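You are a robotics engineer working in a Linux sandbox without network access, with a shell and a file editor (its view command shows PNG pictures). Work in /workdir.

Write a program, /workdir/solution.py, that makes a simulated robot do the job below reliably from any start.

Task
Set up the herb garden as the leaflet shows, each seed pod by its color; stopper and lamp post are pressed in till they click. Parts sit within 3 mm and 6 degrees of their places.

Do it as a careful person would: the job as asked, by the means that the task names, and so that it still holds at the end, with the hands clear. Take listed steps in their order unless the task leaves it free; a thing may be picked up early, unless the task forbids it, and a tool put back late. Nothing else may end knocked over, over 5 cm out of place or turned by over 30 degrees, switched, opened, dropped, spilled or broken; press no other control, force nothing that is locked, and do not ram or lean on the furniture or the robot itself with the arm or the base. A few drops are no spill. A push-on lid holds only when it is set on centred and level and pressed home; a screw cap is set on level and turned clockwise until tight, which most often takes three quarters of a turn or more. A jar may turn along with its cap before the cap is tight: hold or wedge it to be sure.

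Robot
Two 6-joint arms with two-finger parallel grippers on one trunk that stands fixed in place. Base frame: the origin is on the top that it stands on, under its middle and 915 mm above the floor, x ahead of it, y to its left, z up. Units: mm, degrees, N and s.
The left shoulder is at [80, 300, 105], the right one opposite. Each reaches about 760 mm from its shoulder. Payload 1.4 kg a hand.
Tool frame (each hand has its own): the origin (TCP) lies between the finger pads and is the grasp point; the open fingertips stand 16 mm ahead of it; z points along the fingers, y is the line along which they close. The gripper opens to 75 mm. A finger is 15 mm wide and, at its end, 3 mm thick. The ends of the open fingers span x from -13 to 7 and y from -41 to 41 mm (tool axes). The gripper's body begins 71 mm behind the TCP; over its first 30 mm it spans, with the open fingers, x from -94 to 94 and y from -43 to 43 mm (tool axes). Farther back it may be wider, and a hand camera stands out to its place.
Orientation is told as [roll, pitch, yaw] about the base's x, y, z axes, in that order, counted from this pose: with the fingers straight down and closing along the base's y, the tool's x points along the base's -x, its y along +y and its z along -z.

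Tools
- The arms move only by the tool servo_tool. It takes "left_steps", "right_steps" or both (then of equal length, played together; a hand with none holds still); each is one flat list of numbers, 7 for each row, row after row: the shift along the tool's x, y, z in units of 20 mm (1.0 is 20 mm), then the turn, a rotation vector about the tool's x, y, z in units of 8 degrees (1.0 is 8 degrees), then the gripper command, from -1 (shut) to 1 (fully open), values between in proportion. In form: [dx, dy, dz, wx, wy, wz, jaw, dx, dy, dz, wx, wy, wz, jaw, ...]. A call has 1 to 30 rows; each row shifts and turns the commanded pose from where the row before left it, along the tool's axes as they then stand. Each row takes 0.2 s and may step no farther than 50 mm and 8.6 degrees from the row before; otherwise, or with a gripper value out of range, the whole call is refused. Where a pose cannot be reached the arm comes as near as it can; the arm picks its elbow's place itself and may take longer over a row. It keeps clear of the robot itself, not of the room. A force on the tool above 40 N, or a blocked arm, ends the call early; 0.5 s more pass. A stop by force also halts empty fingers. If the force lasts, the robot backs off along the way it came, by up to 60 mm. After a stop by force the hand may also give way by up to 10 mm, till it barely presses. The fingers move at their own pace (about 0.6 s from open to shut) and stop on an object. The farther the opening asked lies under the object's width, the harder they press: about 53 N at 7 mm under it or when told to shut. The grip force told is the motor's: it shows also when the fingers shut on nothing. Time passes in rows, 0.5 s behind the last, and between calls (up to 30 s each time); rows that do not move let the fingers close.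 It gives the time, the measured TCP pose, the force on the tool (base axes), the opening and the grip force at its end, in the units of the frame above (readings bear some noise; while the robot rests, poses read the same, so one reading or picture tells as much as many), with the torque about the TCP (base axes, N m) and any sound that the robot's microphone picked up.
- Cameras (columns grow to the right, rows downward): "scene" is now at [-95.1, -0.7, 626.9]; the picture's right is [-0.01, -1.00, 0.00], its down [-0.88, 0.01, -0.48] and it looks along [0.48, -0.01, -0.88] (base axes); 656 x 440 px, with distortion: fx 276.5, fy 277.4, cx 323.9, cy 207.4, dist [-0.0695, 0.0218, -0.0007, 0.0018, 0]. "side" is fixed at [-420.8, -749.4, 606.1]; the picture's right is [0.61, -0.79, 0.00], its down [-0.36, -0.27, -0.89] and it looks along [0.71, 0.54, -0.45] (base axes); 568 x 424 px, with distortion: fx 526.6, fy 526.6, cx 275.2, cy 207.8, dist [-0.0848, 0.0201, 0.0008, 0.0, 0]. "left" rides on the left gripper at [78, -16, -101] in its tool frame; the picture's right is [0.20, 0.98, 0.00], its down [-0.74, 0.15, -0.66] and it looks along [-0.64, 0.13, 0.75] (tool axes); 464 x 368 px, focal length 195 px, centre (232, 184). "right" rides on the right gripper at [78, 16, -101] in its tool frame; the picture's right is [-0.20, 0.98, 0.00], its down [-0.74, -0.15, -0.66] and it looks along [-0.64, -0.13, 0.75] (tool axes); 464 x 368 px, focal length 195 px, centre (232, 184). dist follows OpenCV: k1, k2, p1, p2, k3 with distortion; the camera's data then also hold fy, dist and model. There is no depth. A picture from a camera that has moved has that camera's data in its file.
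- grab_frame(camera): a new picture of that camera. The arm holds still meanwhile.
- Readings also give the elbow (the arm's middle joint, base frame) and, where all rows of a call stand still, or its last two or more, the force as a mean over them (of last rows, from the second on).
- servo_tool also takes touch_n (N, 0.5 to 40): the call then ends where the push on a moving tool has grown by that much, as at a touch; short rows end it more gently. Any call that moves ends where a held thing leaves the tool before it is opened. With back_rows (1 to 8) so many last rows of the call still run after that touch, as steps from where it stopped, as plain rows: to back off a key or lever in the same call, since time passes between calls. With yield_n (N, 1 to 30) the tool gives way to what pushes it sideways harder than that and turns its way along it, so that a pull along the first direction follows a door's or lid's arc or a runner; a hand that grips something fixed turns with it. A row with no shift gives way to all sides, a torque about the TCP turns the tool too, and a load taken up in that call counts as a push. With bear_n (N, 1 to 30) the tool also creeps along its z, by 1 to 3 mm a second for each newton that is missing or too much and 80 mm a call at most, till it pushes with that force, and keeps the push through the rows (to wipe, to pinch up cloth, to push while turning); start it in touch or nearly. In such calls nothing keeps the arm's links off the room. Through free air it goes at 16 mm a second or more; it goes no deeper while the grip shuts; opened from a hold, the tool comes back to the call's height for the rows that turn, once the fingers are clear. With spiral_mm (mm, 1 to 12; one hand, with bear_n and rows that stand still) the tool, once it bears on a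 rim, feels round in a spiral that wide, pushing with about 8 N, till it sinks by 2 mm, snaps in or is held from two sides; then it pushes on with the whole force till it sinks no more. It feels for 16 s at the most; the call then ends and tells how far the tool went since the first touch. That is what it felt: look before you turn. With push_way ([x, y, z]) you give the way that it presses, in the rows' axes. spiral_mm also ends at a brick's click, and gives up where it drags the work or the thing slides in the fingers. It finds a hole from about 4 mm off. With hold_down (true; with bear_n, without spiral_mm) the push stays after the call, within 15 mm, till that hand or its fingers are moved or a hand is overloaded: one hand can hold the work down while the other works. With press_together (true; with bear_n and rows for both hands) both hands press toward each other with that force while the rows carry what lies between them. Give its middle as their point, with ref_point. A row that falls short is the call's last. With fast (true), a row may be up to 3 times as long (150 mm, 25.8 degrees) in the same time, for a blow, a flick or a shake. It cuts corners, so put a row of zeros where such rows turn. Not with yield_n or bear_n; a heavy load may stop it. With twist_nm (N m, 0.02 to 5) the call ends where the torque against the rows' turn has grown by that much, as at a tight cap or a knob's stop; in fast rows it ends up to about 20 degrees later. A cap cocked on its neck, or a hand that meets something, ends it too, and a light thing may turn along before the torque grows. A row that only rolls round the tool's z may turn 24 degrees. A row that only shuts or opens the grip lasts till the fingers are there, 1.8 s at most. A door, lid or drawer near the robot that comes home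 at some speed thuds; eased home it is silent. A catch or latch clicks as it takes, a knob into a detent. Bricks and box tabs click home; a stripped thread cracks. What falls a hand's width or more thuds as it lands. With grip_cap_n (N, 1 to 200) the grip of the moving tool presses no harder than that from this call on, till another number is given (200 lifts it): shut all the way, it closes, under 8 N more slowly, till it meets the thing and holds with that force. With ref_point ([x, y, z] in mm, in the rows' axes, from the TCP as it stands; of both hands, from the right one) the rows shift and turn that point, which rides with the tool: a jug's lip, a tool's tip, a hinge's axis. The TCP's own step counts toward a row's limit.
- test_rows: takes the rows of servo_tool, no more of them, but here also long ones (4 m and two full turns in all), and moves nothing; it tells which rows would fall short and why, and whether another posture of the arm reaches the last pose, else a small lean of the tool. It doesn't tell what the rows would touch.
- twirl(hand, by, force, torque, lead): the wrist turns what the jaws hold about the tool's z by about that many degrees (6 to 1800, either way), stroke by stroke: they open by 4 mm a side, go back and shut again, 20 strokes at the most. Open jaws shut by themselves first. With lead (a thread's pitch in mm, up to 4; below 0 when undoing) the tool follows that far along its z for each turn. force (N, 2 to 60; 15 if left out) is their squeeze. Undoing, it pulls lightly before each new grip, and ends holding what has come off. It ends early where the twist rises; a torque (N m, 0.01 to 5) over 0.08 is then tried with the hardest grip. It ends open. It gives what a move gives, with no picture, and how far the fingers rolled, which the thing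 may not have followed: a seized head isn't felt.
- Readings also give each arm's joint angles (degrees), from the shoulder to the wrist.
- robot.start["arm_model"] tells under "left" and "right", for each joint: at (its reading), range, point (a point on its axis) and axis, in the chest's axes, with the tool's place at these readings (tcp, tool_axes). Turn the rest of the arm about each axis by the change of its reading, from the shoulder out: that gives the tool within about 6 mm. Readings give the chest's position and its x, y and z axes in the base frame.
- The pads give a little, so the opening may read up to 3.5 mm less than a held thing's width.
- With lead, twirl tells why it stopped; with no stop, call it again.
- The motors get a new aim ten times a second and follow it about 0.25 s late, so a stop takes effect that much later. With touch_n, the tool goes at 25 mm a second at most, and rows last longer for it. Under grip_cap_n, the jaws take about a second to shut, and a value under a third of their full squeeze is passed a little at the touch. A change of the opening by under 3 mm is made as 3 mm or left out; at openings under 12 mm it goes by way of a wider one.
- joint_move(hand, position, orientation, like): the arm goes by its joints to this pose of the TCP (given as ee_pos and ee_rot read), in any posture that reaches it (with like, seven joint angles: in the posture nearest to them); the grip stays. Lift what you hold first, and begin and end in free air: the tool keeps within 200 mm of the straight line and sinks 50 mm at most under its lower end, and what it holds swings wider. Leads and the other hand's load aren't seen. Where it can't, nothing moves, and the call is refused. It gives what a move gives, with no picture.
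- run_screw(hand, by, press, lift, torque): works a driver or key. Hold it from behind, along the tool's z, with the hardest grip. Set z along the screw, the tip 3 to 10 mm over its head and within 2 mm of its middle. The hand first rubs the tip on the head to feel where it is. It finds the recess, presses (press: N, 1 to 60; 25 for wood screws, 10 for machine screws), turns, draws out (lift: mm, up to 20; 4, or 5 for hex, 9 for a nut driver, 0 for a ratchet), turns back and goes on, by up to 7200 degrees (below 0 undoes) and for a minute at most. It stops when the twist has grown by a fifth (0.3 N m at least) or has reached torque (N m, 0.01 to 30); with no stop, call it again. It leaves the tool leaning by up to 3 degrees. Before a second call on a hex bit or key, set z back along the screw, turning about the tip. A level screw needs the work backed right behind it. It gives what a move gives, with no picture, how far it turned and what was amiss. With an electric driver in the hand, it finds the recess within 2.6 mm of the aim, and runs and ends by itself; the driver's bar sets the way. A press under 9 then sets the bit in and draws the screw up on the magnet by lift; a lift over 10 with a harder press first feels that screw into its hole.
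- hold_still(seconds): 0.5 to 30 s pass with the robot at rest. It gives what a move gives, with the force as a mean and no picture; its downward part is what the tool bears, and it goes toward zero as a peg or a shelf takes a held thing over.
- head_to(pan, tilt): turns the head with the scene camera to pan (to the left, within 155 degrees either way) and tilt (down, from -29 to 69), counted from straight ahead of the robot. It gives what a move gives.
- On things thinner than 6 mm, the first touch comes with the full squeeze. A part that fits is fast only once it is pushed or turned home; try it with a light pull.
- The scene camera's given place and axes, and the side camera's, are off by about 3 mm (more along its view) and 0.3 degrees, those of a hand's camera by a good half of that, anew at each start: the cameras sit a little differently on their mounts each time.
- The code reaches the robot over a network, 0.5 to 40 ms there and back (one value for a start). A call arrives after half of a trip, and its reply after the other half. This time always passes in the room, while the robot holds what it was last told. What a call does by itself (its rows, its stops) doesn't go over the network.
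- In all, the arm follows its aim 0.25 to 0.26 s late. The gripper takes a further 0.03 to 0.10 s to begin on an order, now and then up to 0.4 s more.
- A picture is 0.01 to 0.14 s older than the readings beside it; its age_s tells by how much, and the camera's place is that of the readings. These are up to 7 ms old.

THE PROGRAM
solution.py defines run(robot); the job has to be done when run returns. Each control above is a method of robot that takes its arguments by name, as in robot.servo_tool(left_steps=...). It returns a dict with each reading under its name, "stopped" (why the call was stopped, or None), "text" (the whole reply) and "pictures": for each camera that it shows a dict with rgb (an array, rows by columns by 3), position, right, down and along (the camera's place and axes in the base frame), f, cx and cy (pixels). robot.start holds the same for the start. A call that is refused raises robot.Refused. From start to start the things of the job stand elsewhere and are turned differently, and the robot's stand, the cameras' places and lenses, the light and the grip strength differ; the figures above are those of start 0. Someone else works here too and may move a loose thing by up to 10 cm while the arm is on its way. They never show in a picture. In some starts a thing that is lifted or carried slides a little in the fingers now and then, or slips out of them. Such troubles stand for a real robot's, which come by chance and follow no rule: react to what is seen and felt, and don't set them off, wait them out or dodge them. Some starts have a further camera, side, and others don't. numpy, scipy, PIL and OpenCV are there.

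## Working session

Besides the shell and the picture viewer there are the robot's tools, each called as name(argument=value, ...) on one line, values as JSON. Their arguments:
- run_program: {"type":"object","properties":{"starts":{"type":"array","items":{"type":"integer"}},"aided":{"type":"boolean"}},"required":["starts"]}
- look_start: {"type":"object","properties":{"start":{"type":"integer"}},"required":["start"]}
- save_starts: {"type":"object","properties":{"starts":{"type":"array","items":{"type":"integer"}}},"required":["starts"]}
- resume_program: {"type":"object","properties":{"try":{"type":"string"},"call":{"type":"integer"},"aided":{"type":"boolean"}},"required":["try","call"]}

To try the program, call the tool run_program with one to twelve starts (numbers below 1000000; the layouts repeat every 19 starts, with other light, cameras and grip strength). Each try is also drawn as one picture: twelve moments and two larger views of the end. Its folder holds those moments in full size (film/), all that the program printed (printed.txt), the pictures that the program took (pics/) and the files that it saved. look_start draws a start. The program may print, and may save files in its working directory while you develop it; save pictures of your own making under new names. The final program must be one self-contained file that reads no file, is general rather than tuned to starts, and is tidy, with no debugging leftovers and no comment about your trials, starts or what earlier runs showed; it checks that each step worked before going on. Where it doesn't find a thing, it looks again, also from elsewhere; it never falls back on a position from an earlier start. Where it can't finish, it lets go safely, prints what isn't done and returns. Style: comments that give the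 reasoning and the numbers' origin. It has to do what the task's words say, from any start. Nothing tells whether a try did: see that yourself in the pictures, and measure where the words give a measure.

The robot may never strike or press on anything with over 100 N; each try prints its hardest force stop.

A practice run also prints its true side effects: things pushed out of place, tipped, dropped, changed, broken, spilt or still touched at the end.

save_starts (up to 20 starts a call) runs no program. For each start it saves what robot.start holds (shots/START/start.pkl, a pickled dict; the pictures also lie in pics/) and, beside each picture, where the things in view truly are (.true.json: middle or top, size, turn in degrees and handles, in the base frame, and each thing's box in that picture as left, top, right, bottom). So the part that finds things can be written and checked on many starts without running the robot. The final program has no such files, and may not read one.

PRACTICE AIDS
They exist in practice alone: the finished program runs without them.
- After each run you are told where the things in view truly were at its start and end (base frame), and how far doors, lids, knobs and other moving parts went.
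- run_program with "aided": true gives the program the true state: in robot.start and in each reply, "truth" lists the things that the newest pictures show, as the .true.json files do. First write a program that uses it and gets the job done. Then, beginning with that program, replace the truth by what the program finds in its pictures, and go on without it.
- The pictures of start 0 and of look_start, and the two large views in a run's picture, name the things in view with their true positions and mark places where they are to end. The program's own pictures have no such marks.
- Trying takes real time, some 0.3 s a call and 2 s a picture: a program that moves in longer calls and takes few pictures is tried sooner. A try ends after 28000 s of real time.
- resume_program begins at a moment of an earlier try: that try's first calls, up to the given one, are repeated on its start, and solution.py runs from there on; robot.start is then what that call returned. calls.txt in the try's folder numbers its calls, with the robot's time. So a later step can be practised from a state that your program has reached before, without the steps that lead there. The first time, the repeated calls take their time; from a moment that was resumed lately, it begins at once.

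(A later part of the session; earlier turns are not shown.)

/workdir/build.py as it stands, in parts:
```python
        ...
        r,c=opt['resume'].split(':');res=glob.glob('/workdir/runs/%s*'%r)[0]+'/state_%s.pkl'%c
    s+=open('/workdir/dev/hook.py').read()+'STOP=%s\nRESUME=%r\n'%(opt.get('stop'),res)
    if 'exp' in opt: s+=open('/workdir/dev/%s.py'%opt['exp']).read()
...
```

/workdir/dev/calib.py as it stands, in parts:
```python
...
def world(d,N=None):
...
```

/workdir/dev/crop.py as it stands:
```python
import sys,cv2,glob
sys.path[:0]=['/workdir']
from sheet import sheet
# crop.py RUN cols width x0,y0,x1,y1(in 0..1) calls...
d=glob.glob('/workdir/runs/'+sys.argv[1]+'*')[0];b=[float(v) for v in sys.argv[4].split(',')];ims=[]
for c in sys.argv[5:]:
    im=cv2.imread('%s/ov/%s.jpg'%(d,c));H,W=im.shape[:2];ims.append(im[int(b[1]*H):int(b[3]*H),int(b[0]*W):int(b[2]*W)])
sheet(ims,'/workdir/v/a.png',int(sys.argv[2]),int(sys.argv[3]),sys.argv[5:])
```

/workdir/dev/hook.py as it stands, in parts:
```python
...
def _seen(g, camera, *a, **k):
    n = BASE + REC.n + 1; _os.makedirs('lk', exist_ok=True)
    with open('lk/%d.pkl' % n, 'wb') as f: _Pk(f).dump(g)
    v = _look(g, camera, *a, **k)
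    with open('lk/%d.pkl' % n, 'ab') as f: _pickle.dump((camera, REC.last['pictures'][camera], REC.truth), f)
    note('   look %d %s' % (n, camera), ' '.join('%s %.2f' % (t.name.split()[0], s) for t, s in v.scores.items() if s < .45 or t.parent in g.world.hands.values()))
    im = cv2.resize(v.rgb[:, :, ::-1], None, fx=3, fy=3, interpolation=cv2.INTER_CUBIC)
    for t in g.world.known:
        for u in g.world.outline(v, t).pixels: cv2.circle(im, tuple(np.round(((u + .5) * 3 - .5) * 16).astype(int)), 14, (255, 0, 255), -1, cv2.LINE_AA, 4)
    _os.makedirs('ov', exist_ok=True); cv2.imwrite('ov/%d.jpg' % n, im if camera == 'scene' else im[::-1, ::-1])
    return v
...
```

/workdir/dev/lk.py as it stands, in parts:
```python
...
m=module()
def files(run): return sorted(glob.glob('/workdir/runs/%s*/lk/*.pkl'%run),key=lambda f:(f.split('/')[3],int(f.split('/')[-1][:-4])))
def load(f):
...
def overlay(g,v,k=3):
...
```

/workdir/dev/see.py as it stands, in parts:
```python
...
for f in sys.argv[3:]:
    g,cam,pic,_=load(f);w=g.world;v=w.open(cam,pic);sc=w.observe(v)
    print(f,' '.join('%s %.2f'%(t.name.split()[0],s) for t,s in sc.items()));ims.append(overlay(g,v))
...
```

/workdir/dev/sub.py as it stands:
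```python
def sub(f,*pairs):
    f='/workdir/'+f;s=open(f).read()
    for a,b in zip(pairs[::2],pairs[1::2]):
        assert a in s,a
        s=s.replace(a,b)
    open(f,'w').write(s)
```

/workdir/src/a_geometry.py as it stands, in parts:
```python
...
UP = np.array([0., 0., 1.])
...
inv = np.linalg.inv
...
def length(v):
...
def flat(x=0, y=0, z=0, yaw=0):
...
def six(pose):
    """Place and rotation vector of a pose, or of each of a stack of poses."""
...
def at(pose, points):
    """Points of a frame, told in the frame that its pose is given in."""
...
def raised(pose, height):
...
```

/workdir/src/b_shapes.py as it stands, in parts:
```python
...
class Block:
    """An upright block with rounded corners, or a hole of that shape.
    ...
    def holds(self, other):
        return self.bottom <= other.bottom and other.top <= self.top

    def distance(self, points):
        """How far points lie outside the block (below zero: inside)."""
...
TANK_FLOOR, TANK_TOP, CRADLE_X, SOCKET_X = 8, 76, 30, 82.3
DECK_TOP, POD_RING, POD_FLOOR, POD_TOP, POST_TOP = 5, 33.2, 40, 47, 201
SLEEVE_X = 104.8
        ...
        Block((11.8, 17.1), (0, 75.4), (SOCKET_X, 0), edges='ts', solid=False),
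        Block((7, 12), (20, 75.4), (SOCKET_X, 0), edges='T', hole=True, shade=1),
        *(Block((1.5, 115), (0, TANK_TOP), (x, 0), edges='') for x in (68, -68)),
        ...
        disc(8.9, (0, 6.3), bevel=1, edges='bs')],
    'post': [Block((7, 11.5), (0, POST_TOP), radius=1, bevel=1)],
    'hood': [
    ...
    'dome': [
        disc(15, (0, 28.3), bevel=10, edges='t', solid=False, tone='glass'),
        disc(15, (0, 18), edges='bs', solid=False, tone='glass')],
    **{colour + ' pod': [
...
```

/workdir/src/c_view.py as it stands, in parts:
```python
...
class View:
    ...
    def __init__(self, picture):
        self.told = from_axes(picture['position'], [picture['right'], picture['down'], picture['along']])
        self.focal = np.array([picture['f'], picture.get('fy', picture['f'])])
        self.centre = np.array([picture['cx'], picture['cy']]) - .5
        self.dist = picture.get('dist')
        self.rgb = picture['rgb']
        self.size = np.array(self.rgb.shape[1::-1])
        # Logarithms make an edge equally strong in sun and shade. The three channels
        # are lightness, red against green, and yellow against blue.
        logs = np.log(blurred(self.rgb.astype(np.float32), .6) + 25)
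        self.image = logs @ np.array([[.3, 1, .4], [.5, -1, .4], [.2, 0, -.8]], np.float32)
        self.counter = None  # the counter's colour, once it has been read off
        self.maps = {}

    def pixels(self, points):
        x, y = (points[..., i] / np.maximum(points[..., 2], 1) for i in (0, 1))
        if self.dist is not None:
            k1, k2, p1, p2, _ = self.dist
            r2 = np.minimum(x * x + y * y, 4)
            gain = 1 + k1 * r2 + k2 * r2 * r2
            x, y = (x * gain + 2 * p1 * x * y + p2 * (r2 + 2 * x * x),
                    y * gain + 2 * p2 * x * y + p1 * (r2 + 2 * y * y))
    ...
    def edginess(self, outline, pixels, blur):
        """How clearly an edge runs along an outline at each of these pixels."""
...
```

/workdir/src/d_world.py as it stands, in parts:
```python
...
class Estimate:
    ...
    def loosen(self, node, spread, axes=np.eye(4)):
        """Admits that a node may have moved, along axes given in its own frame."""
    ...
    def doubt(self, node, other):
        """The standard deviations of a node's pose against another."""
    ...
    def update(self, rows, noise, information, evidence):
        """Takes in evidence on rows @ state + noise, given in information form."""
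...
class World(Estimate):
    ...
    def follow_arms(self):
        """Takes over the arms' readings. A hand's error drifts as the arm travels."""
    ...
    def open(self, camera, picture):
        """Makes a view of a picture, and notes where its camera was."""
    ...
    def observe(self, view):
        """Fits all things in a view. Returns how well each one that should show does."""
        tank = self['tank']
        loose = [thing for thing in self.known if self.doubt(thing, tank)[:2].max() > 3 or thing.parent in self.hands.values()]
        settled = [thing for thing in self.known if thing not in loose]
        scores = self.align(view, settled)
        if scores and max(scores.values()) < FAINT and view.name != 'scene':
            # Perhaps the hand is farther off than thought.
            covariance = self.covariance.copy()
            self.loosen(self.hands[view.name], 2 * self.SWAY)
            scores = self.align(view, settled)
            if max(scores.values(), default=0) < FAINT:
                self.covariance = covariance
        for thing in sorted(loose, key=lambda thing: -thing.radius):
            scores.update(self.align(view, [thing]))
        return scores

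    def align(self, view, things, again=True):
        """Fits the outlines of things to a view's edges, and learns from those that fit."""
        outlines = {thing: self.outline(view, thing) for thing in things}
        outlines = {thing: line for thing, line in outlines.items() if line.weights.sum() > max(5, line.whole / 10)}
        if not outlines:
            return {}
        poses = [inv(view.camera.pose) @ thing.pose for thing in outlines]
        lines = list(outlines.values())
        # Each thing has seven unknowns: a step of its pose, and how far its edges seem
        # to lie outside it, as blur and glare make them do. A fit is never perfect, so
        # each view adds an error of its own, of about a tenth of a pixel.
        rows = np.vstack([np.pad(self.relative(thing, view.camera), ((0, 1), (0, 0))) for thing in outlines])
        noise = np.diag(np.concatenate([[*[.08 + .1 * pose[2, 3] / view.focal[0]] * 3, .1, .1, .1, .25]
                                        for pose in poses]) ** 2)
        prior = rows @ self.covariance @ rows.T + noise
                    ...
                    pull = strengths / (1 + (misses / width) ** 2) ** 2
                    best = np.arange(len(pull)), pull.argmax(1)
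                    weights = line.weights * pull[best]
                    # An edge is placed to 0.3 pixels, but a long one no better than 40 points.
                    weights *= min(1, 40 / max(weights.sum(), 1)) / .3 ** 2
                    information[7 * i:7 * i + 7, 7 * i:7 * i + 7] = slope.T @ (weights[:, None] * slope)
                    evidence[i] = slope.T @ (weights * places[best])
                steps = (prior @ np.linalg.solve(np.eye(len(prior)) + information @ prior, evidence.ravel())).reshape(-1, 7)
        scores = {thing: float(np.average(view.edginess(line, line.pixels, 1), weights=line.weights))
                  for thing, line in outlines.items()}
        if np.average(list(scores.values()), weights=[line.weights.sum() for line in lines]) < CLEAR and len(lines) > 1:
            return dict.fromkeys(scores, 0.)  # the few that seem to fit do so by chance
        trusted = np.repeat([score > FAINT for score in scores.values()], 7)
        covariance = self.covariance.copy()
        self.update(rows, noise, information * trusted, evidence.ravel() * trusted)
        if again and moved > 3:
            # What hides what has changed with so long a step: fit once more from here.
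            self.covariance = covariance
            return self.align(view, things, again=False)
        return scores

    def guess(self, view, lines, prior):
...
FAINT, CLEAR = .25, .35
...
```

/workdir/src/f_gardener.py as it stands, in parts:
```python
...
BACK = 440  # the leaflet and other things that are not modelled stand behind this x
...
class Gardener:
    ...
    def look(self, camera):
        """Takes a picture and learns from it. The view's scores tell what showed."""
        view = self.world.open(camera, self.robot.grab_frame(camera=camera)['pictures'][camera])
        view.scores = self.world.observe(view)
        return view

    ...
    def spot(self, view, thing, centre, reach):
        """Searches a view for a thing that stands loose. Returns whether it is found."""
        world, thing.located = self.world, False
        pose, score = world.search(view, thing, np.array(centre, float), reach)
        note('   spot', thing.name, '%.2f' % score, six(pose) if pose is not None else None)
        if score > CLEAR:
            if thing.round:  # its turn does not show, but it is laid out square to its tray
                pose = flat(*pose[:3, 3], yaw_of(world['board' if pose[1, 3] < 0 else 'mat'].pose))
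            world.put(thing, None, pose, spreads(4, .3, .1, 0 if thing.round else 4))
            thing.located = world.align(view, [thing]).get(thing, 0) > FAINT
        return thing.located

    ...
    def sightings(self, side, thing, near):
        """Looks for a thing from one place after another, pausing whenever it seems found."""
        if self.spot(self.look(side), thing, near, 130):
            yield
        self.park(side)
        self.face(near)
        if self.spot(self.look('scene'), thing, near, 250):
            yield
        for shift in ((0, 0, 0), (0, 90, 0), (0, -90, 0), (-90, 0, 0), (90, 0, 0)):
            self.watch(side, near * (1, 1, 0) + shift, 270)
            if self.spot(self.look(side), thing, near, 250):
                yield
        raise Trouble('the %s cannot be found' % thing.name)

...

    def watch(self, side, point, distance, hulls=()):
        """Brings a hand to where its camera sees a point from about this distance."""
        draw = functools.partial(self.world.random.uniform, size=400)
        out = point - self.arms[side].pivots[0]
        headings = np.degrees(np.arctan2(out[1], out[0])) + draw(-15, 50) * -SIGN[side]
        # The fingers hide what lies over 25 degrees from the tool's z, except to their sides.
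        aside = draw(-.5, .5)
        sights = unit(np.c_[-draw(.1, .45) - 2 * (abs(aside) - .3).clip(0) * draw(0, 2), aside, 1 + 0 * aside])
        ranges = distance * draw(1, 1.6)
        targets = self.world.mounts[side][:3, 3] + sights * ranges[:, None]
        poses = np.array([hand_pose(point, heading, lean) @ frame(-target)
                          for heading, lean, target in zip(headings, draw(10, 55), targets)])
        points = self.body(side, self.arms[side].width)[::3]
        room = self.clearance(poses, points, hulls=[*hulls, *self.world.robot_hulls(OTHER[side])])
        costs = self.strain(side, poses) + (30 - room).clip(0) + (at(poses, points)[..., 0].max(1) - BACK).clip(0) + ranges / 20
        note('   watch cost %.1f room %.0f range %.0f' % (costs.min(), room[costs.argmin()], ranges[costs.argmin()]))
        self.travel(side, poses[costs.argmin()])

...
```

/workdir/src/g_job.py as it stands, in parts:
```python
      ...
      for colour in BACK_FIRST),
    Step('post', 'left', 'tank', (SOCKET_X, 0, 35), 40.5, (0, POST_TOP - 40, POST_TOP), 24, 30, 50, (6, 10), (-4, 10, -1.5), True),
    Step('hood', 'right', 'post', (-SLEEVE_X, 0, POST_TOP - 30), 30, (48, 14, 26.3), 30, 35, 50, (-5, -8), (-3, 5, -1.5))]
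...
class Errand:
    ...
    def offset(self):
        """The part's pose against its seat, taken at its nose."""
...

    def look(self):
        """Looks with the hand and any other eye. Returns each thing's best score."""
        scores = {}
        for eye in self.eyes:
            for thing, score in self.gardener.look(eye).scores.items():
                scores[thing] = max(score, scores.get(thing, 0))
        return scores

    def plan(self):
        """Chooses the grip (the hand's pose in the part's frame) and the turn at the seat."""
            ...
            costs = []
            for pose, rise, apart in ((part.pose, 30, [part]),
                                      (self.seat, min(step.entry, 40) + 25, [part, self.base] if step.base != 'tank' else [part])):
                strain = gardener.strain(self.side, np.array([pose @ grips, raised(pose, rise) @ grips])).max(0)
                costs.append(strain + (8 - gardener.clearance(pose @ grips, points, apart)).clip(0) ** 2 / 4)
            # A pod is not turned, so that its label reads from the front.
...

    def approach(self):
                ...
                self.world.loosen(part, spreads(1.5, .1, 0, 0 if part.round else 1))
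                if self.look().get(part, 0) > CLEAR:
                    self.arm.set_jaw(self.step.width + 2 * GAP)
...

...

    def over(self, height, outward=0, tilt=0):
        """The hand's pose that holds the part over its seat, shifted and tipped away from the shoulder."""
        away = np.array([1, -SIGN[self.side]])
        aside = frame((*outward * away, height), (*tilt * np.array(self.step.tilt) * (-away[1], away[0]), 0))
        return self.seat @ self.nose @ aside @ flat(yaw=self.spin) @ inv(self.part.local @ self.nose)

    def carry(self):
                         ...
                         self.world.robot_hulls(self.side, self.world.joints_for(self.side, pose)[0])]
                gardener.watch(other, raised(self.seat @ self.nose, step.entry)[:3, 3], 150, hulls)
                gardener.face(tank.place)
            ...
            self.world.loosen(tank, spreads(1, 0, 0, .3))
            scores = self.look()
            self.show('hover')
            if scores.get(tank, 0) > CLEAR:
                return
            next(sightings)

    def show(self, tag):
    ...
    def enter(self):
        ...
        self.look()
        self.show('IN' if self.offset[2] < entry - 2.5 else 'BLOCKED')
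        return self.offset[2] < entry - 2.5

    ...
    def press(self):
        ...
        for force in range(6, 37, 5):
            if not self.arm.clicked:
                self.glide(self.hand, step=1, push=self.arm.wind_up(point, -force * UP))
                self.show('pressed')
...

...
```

View /workdir/v/a.png

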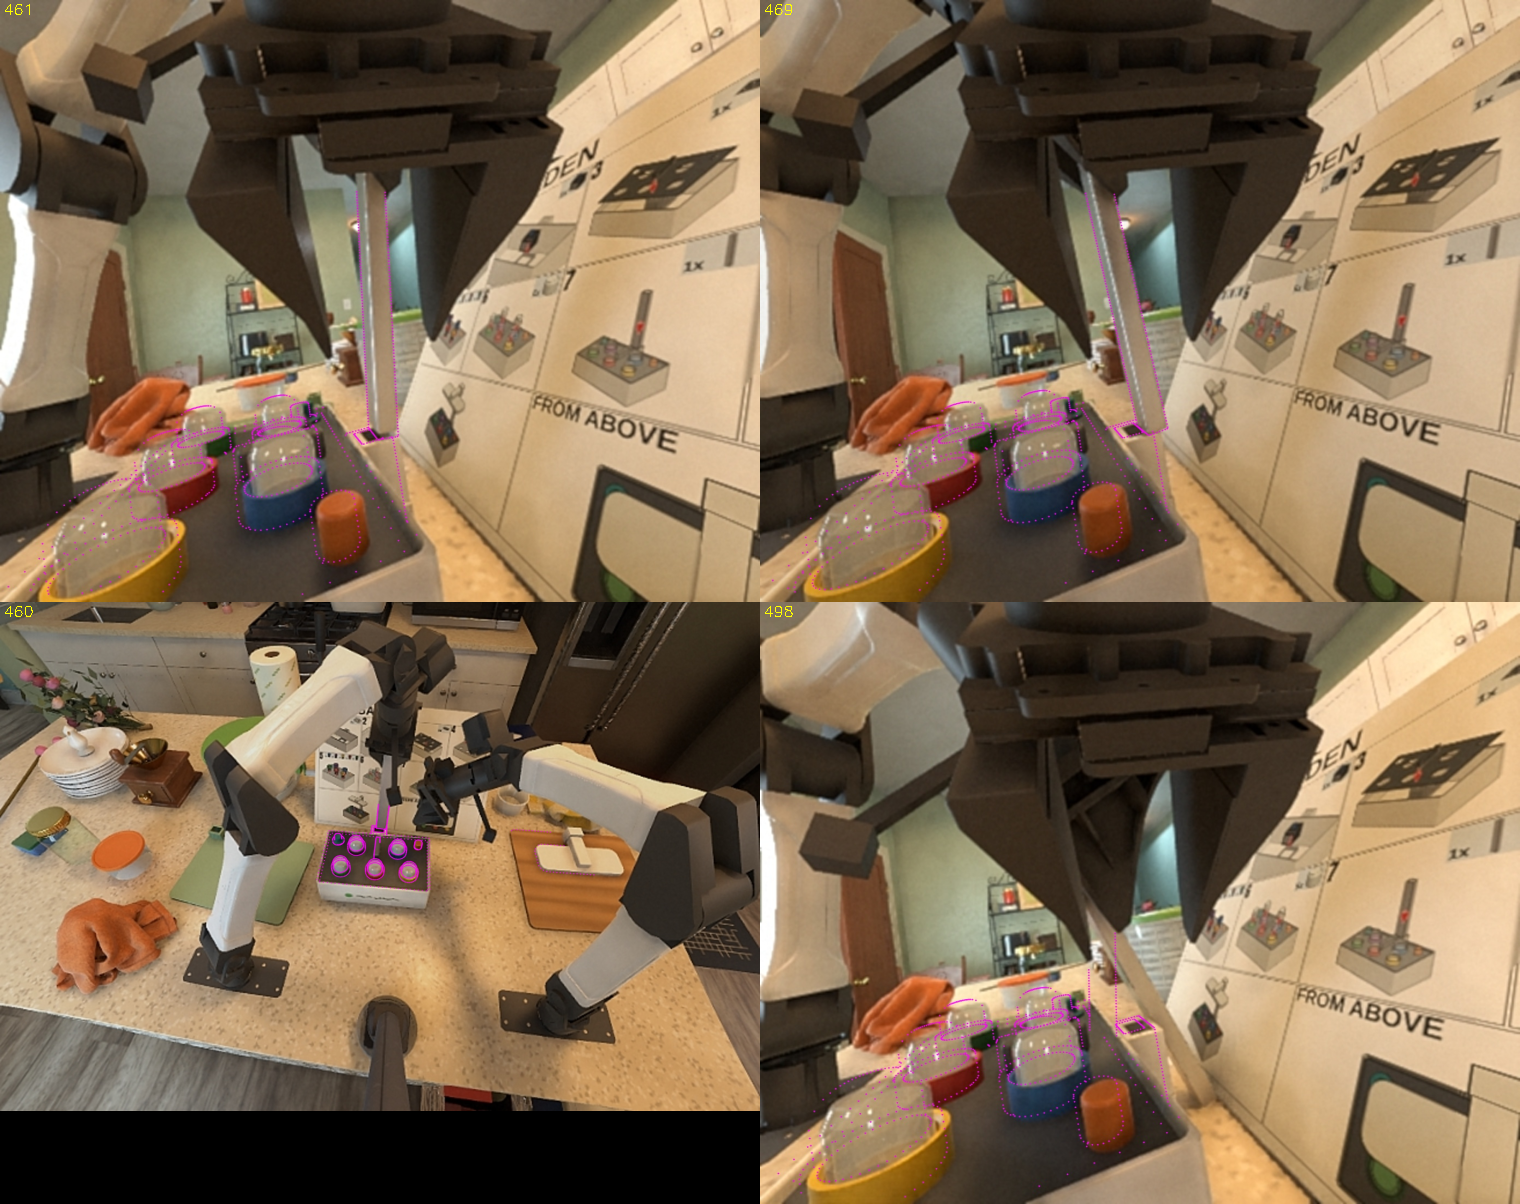

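```bash
cd /workdir/dev && cat > t5.py <<'E'
from lk import *
import time
for f in sys.argv[1:]:
  for k in (0,1,2,3,4):
    g,cam,pic,_=load(f);w=g.world;v=w.open(cam,pic);h=w.hands[cam];p0=h.pose
    if k==0: print(w.doubt(w.cameras[cam],w['tank']), g.arms[cam].joints)
    w.loosen(h,k*w.SWAY);t0=time.time()
    th=[t for t in w.known if t.parent not in w.hands.values()]
    sc=w.align(v,th)
    print(k,m.six(m.inv(p0)@h.pose),'%.1fs'%(time.time()-t0),' '.join('%s %.2f'%(t.name.split()[0],s) for t,s in sc.items()))
E
python t5.py 021:457
```

```text
[2.5 2.4 2.2 0.5 0.5 0.5] [ 28.4   6.7 102.4  32.   50.2 -35.7]
0 [ 0.  0. -0. -0. -0. -0.] 0.4s tank 0.00 deck 0.00 dipstick 0.00 stopper 0.00 dome 0.00 green 0.00 red 0.00 yellow 0.00 purple 0.00 blue 0.00 dome 0.00 dome 0.00 dome 0.00 dome 0.00
1 [ 0.  0. -0. -0. -0. -0.] 0.4s tank 0.00 deck 0.00 dipstick 0.00 stopper 0.00 dome 0.00 green 0.00 red 0.00 yellow 0.00 purple 0.00 blue 0.00 dome 0.00 dome 0.00 dome 0.00 dome 0.00
2 [ 0.  0. -0. -0. -0. -0.] 0.4s tank 0.00 deck 0.00 dipstick 0.00 stopper 0.00 dome 0.00 green 0.00 red 0.00 yellow 0.00 purple 0.00 blue 0.00 dome 0.00 dome 0.00 dome 0.00 dome 0.00
3 [ 0.  0. -0. -0. -0. -0.] 0.4s tank 0.00 deck 0.00 dipstick 0.00 stopper 0.00 dome 0.00 green 0.00 red 0.00 yellow 0.00 purple 0.00 blue 0.00 dome 0.00 dome 0.00 dome 0.00 dome 0.00
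4 [ 0.  0. -0. -0. -0. -0.] 0.4s tank 0.00 deck 0.00 dipstick 0.00 stopper 0.00 dome 0.00 green 0.00 red 0.00 yellow 0.00 purple 0.00 blue 0.00 dome 0.00 dome 0.00 dome 0.00 dome 0.00
```

```bash
cd /workdir/dev && sed -i 's/^import time/import time; m.CLEAR=m.FAINT=-9/' t5.py && python t5.py 021:457 && cat > t6.py <<'E'
from lk import *
m.CLEAR=m.FAINT=-9
g,cam,pic,_=load('021:457');w=g.world;v=w.open(cam,pic);h=w.hands[cam];p0=h.pose
w.loosen(h,3*w.SWAY)
th=[t for t in w.known if t.parent not in w.hands.values()]
for i in range(3): sc=w.align(v,th);print(m.six(m.inv(p0)@h.pose),np.round(list(sc.values()),2)*10);w.loosen(h,2*w.SWAY)
im=overlay(g,v);cv2.imwrite('/workdir/v/a.png',im[600:,:900])
E
python t6.py
```

```text
[2.5 2.4 2.2 0.5 0.5 0.5] [ 28.4   6.7 102.4  32.   50.2 -35.7]
0 [-0.3 -0.6  0.3 -0.2  0.4  0.1] 0.4s tank 0.36 deck 0.20 dipstick 0.73 stopper 0.43 dome 0.30 green 0.19 red 0.27 yellow 0.41 purple -0.07 blue 0.37 dome 0.41 dome 0.30 dome 0.24 dome 0.33
1 [-0.3 -0.5 -0.  -0.1  0.4  0.1] 0.3s tank 0.36 deck 0.21 dipstick 0.73 stopper 0.44 dome 0.29 green 0.19 red 0.27 yellow 0.41 purple -0.07 blue 0.37 dome 0.41 dome 0.31 dome 0.25 dome 0.33
2 [-0.2 -1.1  0.4 -0.4  0.6  0.4] 0.3s tank 0.38 deck 0.21 dipstick 0.71 stopper 0.37 dome 0.28 green 0.18 red 0.27 yellow 0.42 purple -0.06 blue 0.37 dome 0.42 dome 0.28 dome 0.25 dome 0.35
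3 [-0.2 -0.8 -0.2 -0.2  0.4  0. ] 0.3s tank 0.38 deck 0.21 dipstick 0.71 stopper 0.43 dome 0.30 green 0.20 red 0.28 yellow 0.42 purple -0.07 blue 0.37 dome 0.41 dome 0.31 dome 0.24 dome 0.34
4 [-0.3 -0.5 -0.1 -0.1  0.4  0.1] 0.4s tank 0.35 deck 0.21 dipstick 0.73 stopper 0.45 dome 0.29 green 0.19 red 0.27 yellow 0.41 purple -0.08 blue 0.37 dome 0.41 dome 0.31 dome 0.21 dome 0.33
[-0.2 -0.8 -0.2 -0.2  0.4  0. ] [ 3.8  2.1  7.1  4.3  3.   2.   2.8  4.2 -0.7  3.7  4.1  3.1  2.4  3.4]
[-0.2 -1.1  0.5 -0.4  0.6  0.4] [ 3.8  2.2  7.1  3.7  3.   2.3  2.7  4.2 -0.7  3.7  4.2  2.8  2.5  3.4]
[-0.2 -1.2  0.6 -0.4  0.7  0.4] [ 3.8  2.3  7.2  3.7  2.9  2.3  2.7  4.1 -0.7  3.7  4.2  2.8  2.5  3.5]
```

View /workdir/v/a.png

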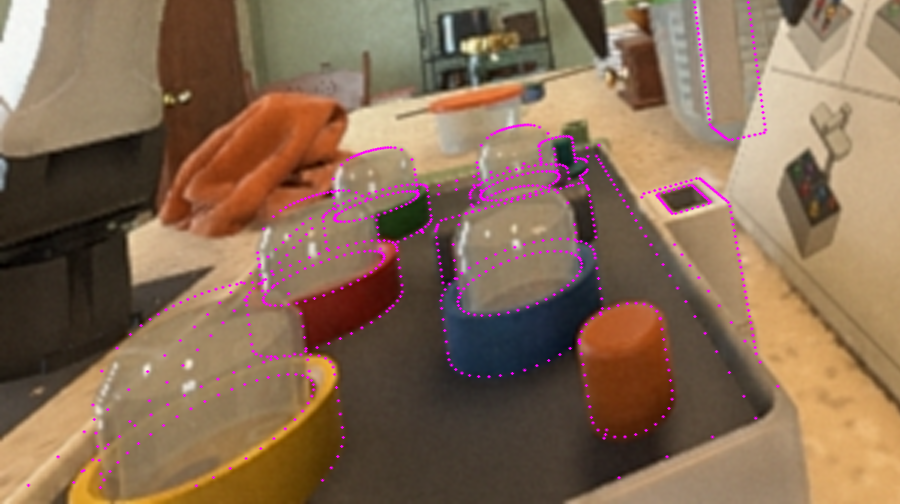

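```bash
cd /workdir/dev && python - <<'E'
from sub import sub
sub('src/b_shapes.py',"edges='t', solid=False, tone='glass'","edges='t', tone='glass'","edges='bs', solid=False, tone='glass'","edges='bs', tone='glass'")
sub('src/d_world.py',
'''        scores = {thing: float(np.average(view.edginess(line, line.pixels, 1), weights=line.weights))
                  for thing, line in outlines.items()}
        if np.average(list(scores.values()), weights=[line.weights.sum() for line in lines]) < CLEAR and len(lines) > 1:
            return dict.fromkeys(scores, 0.)  # the few that seem to fit do so by chance
        trusted = np.repeat([score > FAINT for score in scores.values()], 7)
''','''        fits = {thing: (np.average(view.edginess(line, line.pixels, 1), weights=line.weights), line.weights.sum())
                for thing, line in outlines.items()}
        view.fits.update(fits)
        if not view.confirms(*things):
            return False  # any few that seem to fit do so by chance
        trusted = np.repeat([score > FAINT for score, _ in fits.values()], 7)
''',
"            return self.align(view, things, again=False)\n        return scores\n","            return self.align(view, things, again=False)\n        return True\n",
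"        if not outlines:\n            return {}\n","        if not outlines:\n            return False\n",
'''"""Fits the outlines of things to a view's edges, and learns from those that fit."""''','''"""Fits the outlines of things to a view's edges, learns from it and tells whether they fit."""''',
'''        scores = self.align(view, settled)
        if scores and max(scores.values()) < FAINT and view.name != 'scene':
            # Perhaps the hand is farther off than thought.
            covariance = self.covariance.copy()
            self.loosen(self.hands[view.name], 2 * self.SWAY)
            scores = self.align(view, settled)
            if max(scores.values(), default=0) < FAINT:
                self.covariance = covariance
        for thing in sorted(loose, key=lambda thing: -thing.radius):
            scores.update(self.align(view, [thing]))
        return scores
''','''        if not self.align(view, settled) and view.name != 'scene':
            self.refit(view, settled, self.hands[view.name], 2 * self.SWAY)
        for thing in sorted(loose, key=lambda thing: -thing.radius):
            self.align(view, [thing])

    def refit(self, view, things, node, spread):
        """Tries whether things fit if a node is farther off than thought."""
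        covariance = self.covariance.copy()
        self.loosen(node, spread)
        if not self.align(view, things):
            self.covariance = covariance
''',
'''"""Fits all things in a view. Returns how well each one that should show does."""''','''"""Fits all things in a view: first the well known ones together, then the others singly."""''')
sub('src/c_view.py',"        self.maps = {}\n","""        self.maps = {}
        self.fits = {}  # for each fitted thing: how clearly its edges show, and how many points

    def confirms(self, *things):
        \"\"\"Whether things fit better than by chance, which favours short outlines.\"\"\"
        fits = np.array([self.fits[thing] for thing in things if thing in self.fits]).reshape(-1, 2)
        count = fits[:, 1].sum()
        return fits.prod(1).sum() > .2 * count + .7 * np.sqrt(count)
""")
sub('src/f_gardener.py','''Takes a picture and learns from it. The view's scores tell what showed.''','Takes a picture and learns from it.',"view.scores = self.world.observe(view)","self.world.observe(view)",
"world.align(view, [thing]).get(thing, 0) > FAINT","world.align(view, [thing])","draw(1, 1.6)","draw(1, 2)")
sub('src/g_job.py','''        """Looks with the hand and any other eye. Returns each thing's best score."""
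        scores = {}
        for eye in self.eyes:
            for thing, score in self.gardener.look(eye).scores.items():
                scores[thing] = max(score, scores.get(thing, 0))
        return scores
''','''        """Looks with the hand and any other eye. Returns whether one confirms these things."""
        return any([self.gardener.look(eye).confirms(*things) for eye in self.eyes])
''',"def look(self):","def look(self, *things):","self.look().get(part, 0) > CLEAR","self.look(part)",
'''            scores = self.look()
            self.show('hover')
            if scores.get(tank, 0) > CLEAR:
''','''            if self.look(*(thing for thing in self.world.known if tank in thing.lineage)):
                self.show('hover')
''',
'''            for pose, rise, apart in ((part.pose, 30, [part]),
                                      (self.seat, min(step.entry, 40) + 25, [part, self.base] if step.base != 'tank' else [part])):
                strain = gardener.strain(self.side, np.array([pose @ grips, raised(pose, rise) @ grips])).max(0)
''','''            for pose, above, apart in ((part.pose, raised(part.pose, 30), [part]),
                                       (self.seat, self.lined_up(min(step.entry, 40) + 20, 0, 1), [part, self.base] if step.base != 'tank' else [part])):
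                strain = gardener.strain(self.side, np.array([pose @ grips, above @ grips])).max(0)
''',
'''    def over(self, height, outward=0, tilt=0):
        """The hand's pose that holds the part over its seat, shifted and tipped away from the shoulder."""
''','''    def lined_up(self, height, outward, tilt):
        """The part's pose over its seat, shifted and tipped away from the shoulder."""
''',
'''        return self.seat @ self.nose @ aside @ flat(yaw=self.spin) @ inv(self.part.local @ self.nose)
''','''        return self.seat @ self.nose @ aside @ inv(self.nose)

    def over(self, height, outward=0, tilt=0):
        """The hand's pose that lines the part up."""
        return self.lined_up(height, outward, tilt) @ flat(yaw=self.spin) @ inv(self.part.local)
''',"POST_TOP), 24, 30, 50","POST_TOP), 24, 40, 50",
"            if not self.arm.clicked:\n","            if not self.arm.clicked and length(self.offset[:2]) < 6:\n",
"        self.show('IN' if self.offset[2] < entry - 2.5 else 'BLOCKED')\n        return self.offset[2] < entry - 2.5",
"        self.show('IN' if self.offset[2] < entry - 2.5 else 'BLOCKED')\n        return self.offset[2] < entry - 2.5 and length(self.offset[:2]) < 5",
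"entry)[:3, 3], 150, hulls)","entry)[:3, 3], 160, hulls)")
sub('dev/hook.py',"for t, s in v.scores.items() if s < .45 or t.parent in g.world.hands.values()))","for t, (s, w) in v.fits.items() if s < .25 and w > 25 or t.parent in g.world.hands.values()), '| all %.2f' % (sum(s * w for s, w in v.fits.values()) / max(1, sum(w for s, w in v.fits.values()))))")
sub('dev/see.py',"sc=w.observe(v)","w.observe(v)","'%s %.2f'%(t.name.split()[0],s) for t,s in sc.items()","'%s %.2f/%d'%(t.name.split()[0],*s) for t,s in v.fits.items()")
E
python see.py 2 600 021:457; cd ..; python build.py resume=020:441
```

```text
021:457 tank 0.47/69 deck 0.27/55 dipstick 0.74/37 stopper 0.49/8 dome 0.28/13 green 0.58/12 red 0.68/33 yellow 0.70/31 purple -0.05/14 blue 0.66/47 dome 0.41/24 dome 0.30/15 dome 0.21/22 dome 0.32/30 post 0.43/91
1479 lines
```

resume_program(try="020_start0", call=441, aided=true)

```text
start 0: the program ran to its end; ended at 1095 s after 120 calls; force stops 0; side effects: garden post is still touched; picture: runs/022_start0/film.png
truly, at the start (base frame, mm): herb garden tank middle [320.0, 60.0, 38.0], turned -88.0 degrees; water pump middle [352.0, 261.0, 32.0], turned -96.0 degrees; pod deck middle [248.0, 371.0, 21.0], turned -96.0 degrees; basil seed pod middle [262.0, -426.0, 33.0], turned -87.0 degrees; clear dome middle [319.0, -303.0, 23.0], turned -87.0 degrees; chili seed pod middle [268.0, -546.0, 33.0], turned -87.0 degrees; clear dome middle [322.0, -363.0, 23.0], turned -87.0 degrees; dill seed pod middle [256.0, -307.0, 33.0], turned -87.0 degrees; clear dome middle [325.0, -423.0, 23.0], turned -87.0 degrees; thyme seed pod middle [259.0, -366.0, 33.0], turned -87.0 degrees; clear dome middle [328.0, -483.0, 23.0], turned -87.0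 degrees; mint seed pod middle [265.0, -486.0, 33.0], turned -87.0 degrees; clear dome middle [331.0, -543.0, 23.0], turned -87.0 degrees; orange dipstick middle [366.0, 400.0, 42.0], turned -96.0 degrees; grow lamp hood middle [432.0, -418.0, 26.0], turned -87.0 degrees; teal filler stopper middle [359.0, 335.0, 21.0], turned -96.0 degrees
truly, at the end (base frame, mm): herb garden tank middle [321.0, 60.0, 38.0], turned -88.0 degrees; pod deck middle [307.0, 59.0, 78.0], turned -88.0 degrees; basil seed pod middle [275.0, 128.0, 61.0], turned -87.0 degrees; clear dome middle [333.0, 105.0, 90.0], turned -28.0 degrees; chili seed pod middle [277.0, 57.0, 61.0], turned -83.0 degrees; clear dome middle [335.0, 15.0, 90.0], turned -28.0 degrees; dill seed pod middle [280.0, -12.0, 61.0], turned -87.0 degrees; clear dome middle [275.0, 128.0, 90.0], turned 2.0 degrees; thyme seed pod middle [333.0, 105.0, 61.0], turned -89.0 degrees; clear dome middle [277.0, 57.0, 90.0], turned -3.0 degrees; mint seed pod middle [335.0, 14.0, 61.0], turned -89.0 degrees; clear dome middle [280.0, -12.0, 90.0], turned 17.0 degrees; orange dipstick middle [355.0, -28.0, 54.0], turned -148.0 degrees; grow lamp hood middle [432.0, -418.0, 26.0], turned -87.0 degrees; teal filler stopper middle [349.0, 148.0, 76.0], turned -127.0 degrees; lamp post middle [348.0, 63.0, 212.0], turned -88.0 degrees
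aceback (most recent call last):
  File "solution.py", line 1473, in run
    work(g)
    ~~~~^^^
  File "solution.py", line 1400, in work
    Errand(gardener, step).run()
    ~~~~~~~~~~~~~~~~~~~~~~~~~~^^
  File "solution.py", line 1388, in run
    self.insert()
    ~~~~~~~~~~~^^
  File "solution.py", line 1368, in insert
    raise Trouble('it does not go in')
<run_path>.Trouble: it does not go in

calls 120 real 536 cpu 18
```

```bash
cd /workdir && grep -v "glide\|^ *\(File\|work\|~\)" runs/022*/out.txt | sed 's/dome [-0-9.]* *//g; s/  */ /g' | cut -c1-140 | head -48; python dev/crop.py 022 2 760 0,0,1,1 461 469
```

```text
## call 441 t 0
== post tank
 travel right [ 290. -299.9 300. ] room 18 at 150 [-5.3 -0.5 -3.8 -0.2 -1.2 -0.2]
 plan cost 3.8 lean 54 turn 0 spin 0
 travel left [379. 469.6 264.4] room 18 at 0 [ 2.5 0.7 1.2 -0.1 0.3 -0.1]
 look 444 left | all 0.59
 look 446 left | all 0.61
 width 23.0
 look 450 left | all 0.64
 in hand [ 0.4 1.9 1.7 0.8 -0. 0.4] [2.3 1.5 1.3 0.2 0.5 1.6]
 look 452 left post 0.66 | all 0.66
 watch cost 12.7 room 32 range 254
 travel right [387.4 -84.6 121.5] room 18 at 0 [ 2.4 -0.5 1.8 -0.2 0.6 -0.1]
 travel left [422.9 48.6 272.1] room 18 at 0 [ 3.2 -2. 0.8 0.7 0.3 -0.1]
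 look 456 scene post 0.46 | all 0.69
 look 457 right post 0.31 | all 0.48
 look 458 left post 0.59 | all 0.59
 hover [-7.7 0.9 63.3 5.9 10.9 -1.4] sd [0.4 0.5 0.4 0.4 0.3 1.1] [-4. 6.4 -6.9]
 look 460 scene post 0.47 | all 0.68
 look 461 right post 0.31 | all 0.48
 look 462 left post 0.59 | all 0.59
 seen [-5.6 4.6 43.4 6.6 10.6 -0.4] sd [0.4 0.5 0.3 0.2 0.2 1. ] [ 5. -5.5 4.1]
 touch [-6. 5. 36.8 6.2 10.4 -0.1] sd [0.6 0.7 0.5 0.2 0.2 1. ] [ 4.9 -5.4 4.1]
 slid [ 9.3 -9.6 38.8 6. 9.9 0. ] sd [1. 1. 0.8 0.3 0.3 1. ] [-4.8 6.4 -6.5]
 righted [ 3.6 -6.2 33.7 -0. 0.1 0.2] sd [1.8 1.8 1.4 0.4 0.4 1. ] [ 3.6 -3.5 3.5]
 look 468 scene | all 0.71
 look 469 right post 0.43 | all 0.49
 look 470 left post 0.59 | all 0.59
 IN [-2.3 -0.6 35. -0.1 -0. -0.2] sd [0.8 1.6 1.4 0.4 0.2 0.9] [ 2.7 -4.4 2.8]
 down [ 0.9 -0.9 32.5 -0.3 -0.7 -0.1] sd [0.9 1.7 1.4 0.4 0.2 0.9] [ 1. -3.1 6.6]
 pressed [ 0.1 -0.6 31.7 -0.1 -0.6 -0.2] sd [0.9 1.7 1.4 0.4 0.2 0.9] [ 1.8 -0.5 5.9]
 pressed [-1.9 1.5 29.7 0.3 -0.3 -0.3] sd [1. 1.7 1.5 0.4 0.2 0.9] [-0.1 1.8 8.4]
 pressed [-3.3 2.3 28.4 0.5 -0. -0.3] sd [1. 1.7 1.5 0.4 0.2 0.9] [ 0.7 2.2 13.2]
 pressed [-5.6 3.8 23.3 1.2 0.5 -0.4] sd [1.1 1.8 1.5 0.4 0.3 0.9] [ 1.8 1.8 17.1]
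 look 477 scene | all 0.71
 look 478 right post 0.09 | all 0.42
 look 479 left post 0.28 | all 0.28
 seated [16.8 -4.3 31.4 -2.2 -4.5 0.7] sd [1.5 1.9 1.6 0.4 0.3 0.9] [-0.7 -1.2 8.4]
 look 482 scene post 0.49 | all 0.68
 look 483 right post 0.15 | all 0.44
 look 484 left post 0.39 | all 0.39
 seen [-10.8 5.5 43.6 6.8 10.1 0.1] sd [1.6 0.5 1.3 0.2 0.4 0.9] [-4.6 4.8 -6.3]
 touch [-7. 5.2 35.1 6.3 10.5 -0.2] sd [1.7 0.8 1.4 0.2 0.4 0.9] [ 4. -6.2 4. ]
 slid [ 9.9 -7.5 38.3 6.3 9.9 0.2] sd [1.8 1.1 1.5 0.3 0.4 0.9] [-4.3 4.9 -5.4]
 righted [ 5.1 -5.9 32.6 -0.1 0.2 0.1] sd [2.1 1.8 1.7 0.4 0.5 0.9] [ 3.5 -4.2 3.3]
 look 490 scene | all 0.71
 look 491 right post 0.20 | all 0.46
 look 492 left post 0.36 | all 0.36
```

View /workdir/v/a.png

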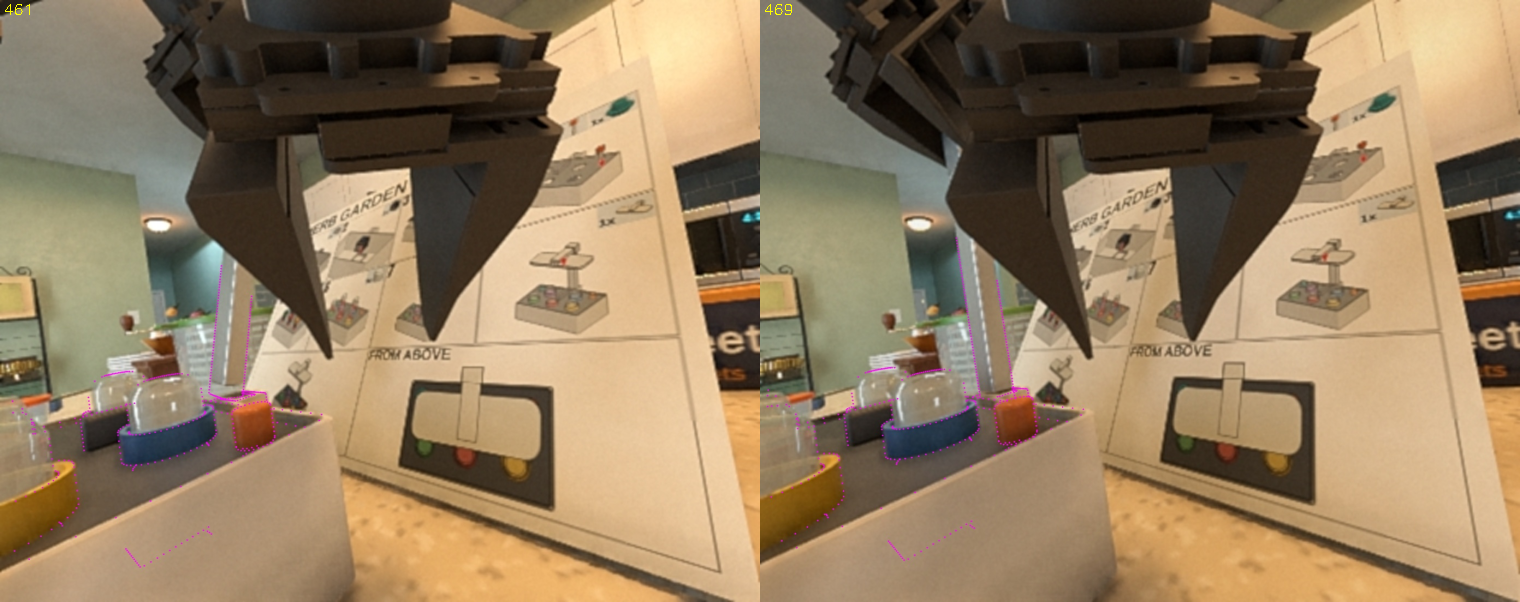

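```bash
cd /workdir/dev && python - <<'E'
from lk import *
for f in files('022')[:16]:
    g,cam,pic,truth=load(f)
    if not truth: print(f[-8:],'none');continue
    t=[x for x in truth if 'post' in str(x)]
    g.world.follow_arms()
    p=g.world['post'].pose
    print(f[-8:],cam,t and {k:v for k,v in t[0].items() if k not in('name','box')},m.at(p,(0,0,100.5)))
E
```

```text
/444.pkl left {'centre': [372.0, 470.0, 104.0], 'size': [24.0, 14.0, 190.0], 'yaw': -96.0, 'tilt': 0, 'foot_top_z': [9.0, 199.0]} [373.9 470.8 104. ]
/446.pkl left {'centre': [372.0, 470.0, 104.0], 'size': [24.0, 14.0, 190.0], 'yaw': -96.0, 'tilt': 0, 'foot_top_z': [9.0, 199.0]} [375.5 470.9 103.9]
/450.pkl left {'centre': [373.0, 471.0, 104.0], 'size': [24.0, 14.0, 190.0], 'yaw': -95.0, 'tilt': 1, 'foot_top_z': [9.0, 199.0]} [375.6 470.8 103.9]
/452.pkl left {'centre': [371.0, 469.0, 141.0], 'size': [24.0, 14.0, 190.0], 'yaw': -96.0, 'tilt': 1, 'foot_top_z': [46.0, 237.0]} [374.6 470.1 140.2]
/456.pkl scene {'centre': [401.0, 53.0, 200.0], 'size': [24.0, 14.0, 190.0], 'yaw': -90.0, 'tilt': 12, 'foot_top_z': [105.0, 296.0]} [401.3  53.9 194.6]
/457.pkl right {'centre': [401.0, 53.0, 200.0], 'size': [24.0, 14.0, 190.0], 'yaw': -90.0, 'tilt': 12, 'foot_top_z': [105.0, 296.0]} [401.9  53.9 195. ]
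/458.pkl left {'centre': [401.0, 53.0, 200.0], 'size': [24.0, 14.0, 190.0], 'yaw': -90.0, 'tilt': 12, 'foot_top_z': [105.0, 296.0]} [401.6  53.8 194.7]
/460.pkl scene {'centre': [402.0, 56.0, 178.0], 'size': [24.0, 14.0, 190.0], 'yaw': -89.0, 'tilt': 12, 'foot_top_z': [83.0, 273.0]} [402.7  56.2 173.3]
/461.pkl right {'centre': [402.0, 56.0, 178.0], 'size': [24.0, 14.0, 190.0], 'yaw': -89.0, 'tilt': 12, 'foot_top_z': [83.0, 273.0]} [404.3  56.8 174.3]
/462.pkl left {'centre': [402.0, 56.0, 178.0], 'size': [24.0, 14.0, 190.0], 'yaw': -89.0, 'tilt': 12, 'foot_top_z': [83.0, 273.0]} [403.5  56.9 174.8]
/468.pkl scene {'centre': [387.0, 62.0, 172.0], 'size': [24.0, 14.0, 190.0], 'yaw': -88.0, 'tilt': 0, 'foot_top_z': [77.0, 267.0]} [389.6  62.2 168.9]
/469.pkl right {'centre': [387.0, 62.0, 172.0], 'size': [24.0, 14.0, 190.0], 'yaw': -88.0, 'tilt': 0, 'foot_top_z': [77.0, 267.0]} [389.8  62.4 168.9]
/470.pkl left {'centre': [386.0, 62.0, 172.0], 'size': [24.0, 14.0, 190.0], 'yaw': -88.0, 'tilt': 0, 'foot_top_z': [77.0, 267.0]} [388.8  63.2 168.8]
/477.pkl scene {'centre': [390.0, 65.0, 171.0], 'size': [24.0, 14.0, 190.0], 'yaw': -87.0, 'tilt': 3, 'foot_top_z': [76.0, 266.0]} [399.7  63.6 164.9]
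/478.pkl right {'centre': [390.0, 65.0, 171.0], 'size': [24.0, 14.0, 190.0], 'yaw': -87.0, 'tilt': 3, 'foot_top_z': [76.0, 266.0]} [399.7  63.7 164.9]
/479.pkl left {'centre': [390.0, 65.0, 171.0], 'size': [24.0, 14.0, 190.0], 'yaw': -87.0, 'tilt': 3, 'foot_top_z': [76.0, 266.0]} [399.6  63.8 164.9]
```

```bash
cd /workdir/dev && python - <<'E'
from sub import sub
from lk import *
print({x['name']:x['size'] for x in load('019:154')[3]+load('019:186')[3]})
sub('src/b_shapes.py',"40, 47, 201","40, 47, 190","Block((7, 11.5), (0, POST_TOP)","Block((7, 12), (0, POST_TOP)","Block((7, 12), (20, 75.4)","Block((7.5, 12.5), (20, 75.4)",
"        return self.bottom <= other.bottom and other.top <= self.top\n","        return self.distance(other.middle + UP * (other.bottom + other.top) / 2) < 0\n")
sub('src/f_gardener.py',"def watch(self, side, point, distance, hulls=()):","def watch(self, side, point, distance, dip, hulls=()):","from about this distance.","from about this far, looking down by dip.",
" - BACK).clip(0) + ranges / 20\n"," - BACK).clip(0) + ranges / 20\n        costs += abs(np.degrees(np.arcsin((at(poses, self.world.mounts[side][:3, 3]) - point)[:, 2] / ranges)) - dip) / 3\n","+ shift, 270)","+ shift, 250, 60)")
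sub('src/g_job.py',"160, hulls)","160, 30 if step.part == 'post' else 0, hulls)")
E
cd ..; python build.py resume=020:441
```

```text
{'herb garden tank': [230.0, 165.0, 76.0], 'water pump': [40.0, 34.0, 46.0], 'pod deck': [220.0, 130.0, 23.0], 'basil seed pod': [38.0, 38.0, 47.0], 'clear dome': [30.0, 30.0, 28.0], 'chili seed pod': [38.0, 38.0, 47.0], 'dill seed pod': [38.0, 38.0, 47.0], 'thyme seed pod': [38.0, 38.0, 47.0], 'mint seed pod': [38.0, 38.0, 47.0], 'orange dipstick': [17.0, 17.0, 66.0], 'grow lamp hood': [200.0, 117.0, 34.0], 'teal filler stopper': [27.0, 27.0, 24.0]}
1480 lines
```

resume_program(try="020_start0", call=441, aided=true)

```text
start 0: the program ran to its end; ended at 1057 s after 102 calls; force stops 0; side effects: garden post is still touched; picture: runs/023_start0/film.png
truly, at the start (base frame, mm): herb garden tank middle [320.0, 60.0, 38.0], turned -88.0 degrees; water pump middle [352.0, 261.0, 32.0], turned -96.0 degrees; pod deck middle [248.0, 371.0, 21.0], turned -96.0 degrees; basil seed pod middle [262.0, -426.0, 33.0], turned -87.0 degrees; clear dome middle [319.0, -303.0, 23.0], turned -87.0 degrees; chili seed pod middle [268.0, -546.0, 33.0], turned -87.0 degrees; clear dome middle [322.0, -363.0, 23.0], turned -87.0 degrees; dill seed pod middle [256.0, -307.0, 33.0], turned -87.0 degrees; clear dome middle [325.0, -423.0, 23.0], turned -87.0 degrees; thyme seed pod middle [259.0, -366.0, 33.0], turned -87.0 degrees; clear dome middle [328.0, -483.0, 23.0], turned -87.0 degrees; mint seed pod middle [265.0, -486.0, 33.0], turned -87.0 degrees; clear dome middle [331.0, -543.0, 23.0], turned -87.0 degrees; orange dipstick middle [366.0, 400.0, 42.0], turned -96.0 degrees; grow lamp hood middle [432.0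, -418.0, 26.0], turned -87.0 degrees; teal filler stopper middle [359.0, 335.0, 21.0], turned -96.0 degrees
truly, at the end (base frame, mm): herb garden tank middle [321.0, 60.0, 38.0], turned -88.0 degrees; pod deck middle [307.0, 59.0, 78.0], turned -88.0 degrees; basil seed pod middle [275.0, 128.0, 61.0], turned -87.0 degrees; clear dome middle [333.0, 106.0, 90.0], turned -28.0 degrees; chili seed pod middle [278.0, 57.0, 61.0], turned -84.0 degrees; clear dome middle [335.0, 15.0, 90.0], turned -28.0 degrees; dill seed pod middle [280.0, -12.0, 61.0], turned -87.0 degrees; clear dome middle [275.0, 129.0, 90.0], turned 2.0 degrees; thyme seed pod middle [333.0, 105.0, 61.0], turned -89.0 degrees; clear dome middle [277.0, 57.0, 90.0], turned 1.0 degrees; mint seed pod middle [335.0, 15.0, 61.0], turned -89.0 degrees; clear dome middle [280.0, -12.0, 90.0], turned 17.0 degrees; orange dipstick middle [355.0, -28.0, 54.0], turned -148.0 degrees; grow lamp hood middle [432.0, -418.0, 26.0], turned -87.0 degrees; teal filler stopper middle [349.0, 148.0, 76.0], turned -127.0 degrees; lamp post middle [377.0, 56.0, 190.0], turned -90.0 degrees
aceback (most recent call last):
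  File "solution.py", line 1474, in run
    work(g)
    ~~~~^^^
  File "solution.py", line 1401, in work
    Errand(gardener, step).run()
    ~~~~~~~~~~~~~~~~~~~~~~~~~~^^
  File "solution.py", line 1389, in run
    self.insert()
    ~~~~~~~~~~~^^
  File "solution.py", line 1369, in insert
    raise Trouble('it does not go in')
<run_path>.Trouble: it does not go in

calls 102 real 401 cpu 16
```

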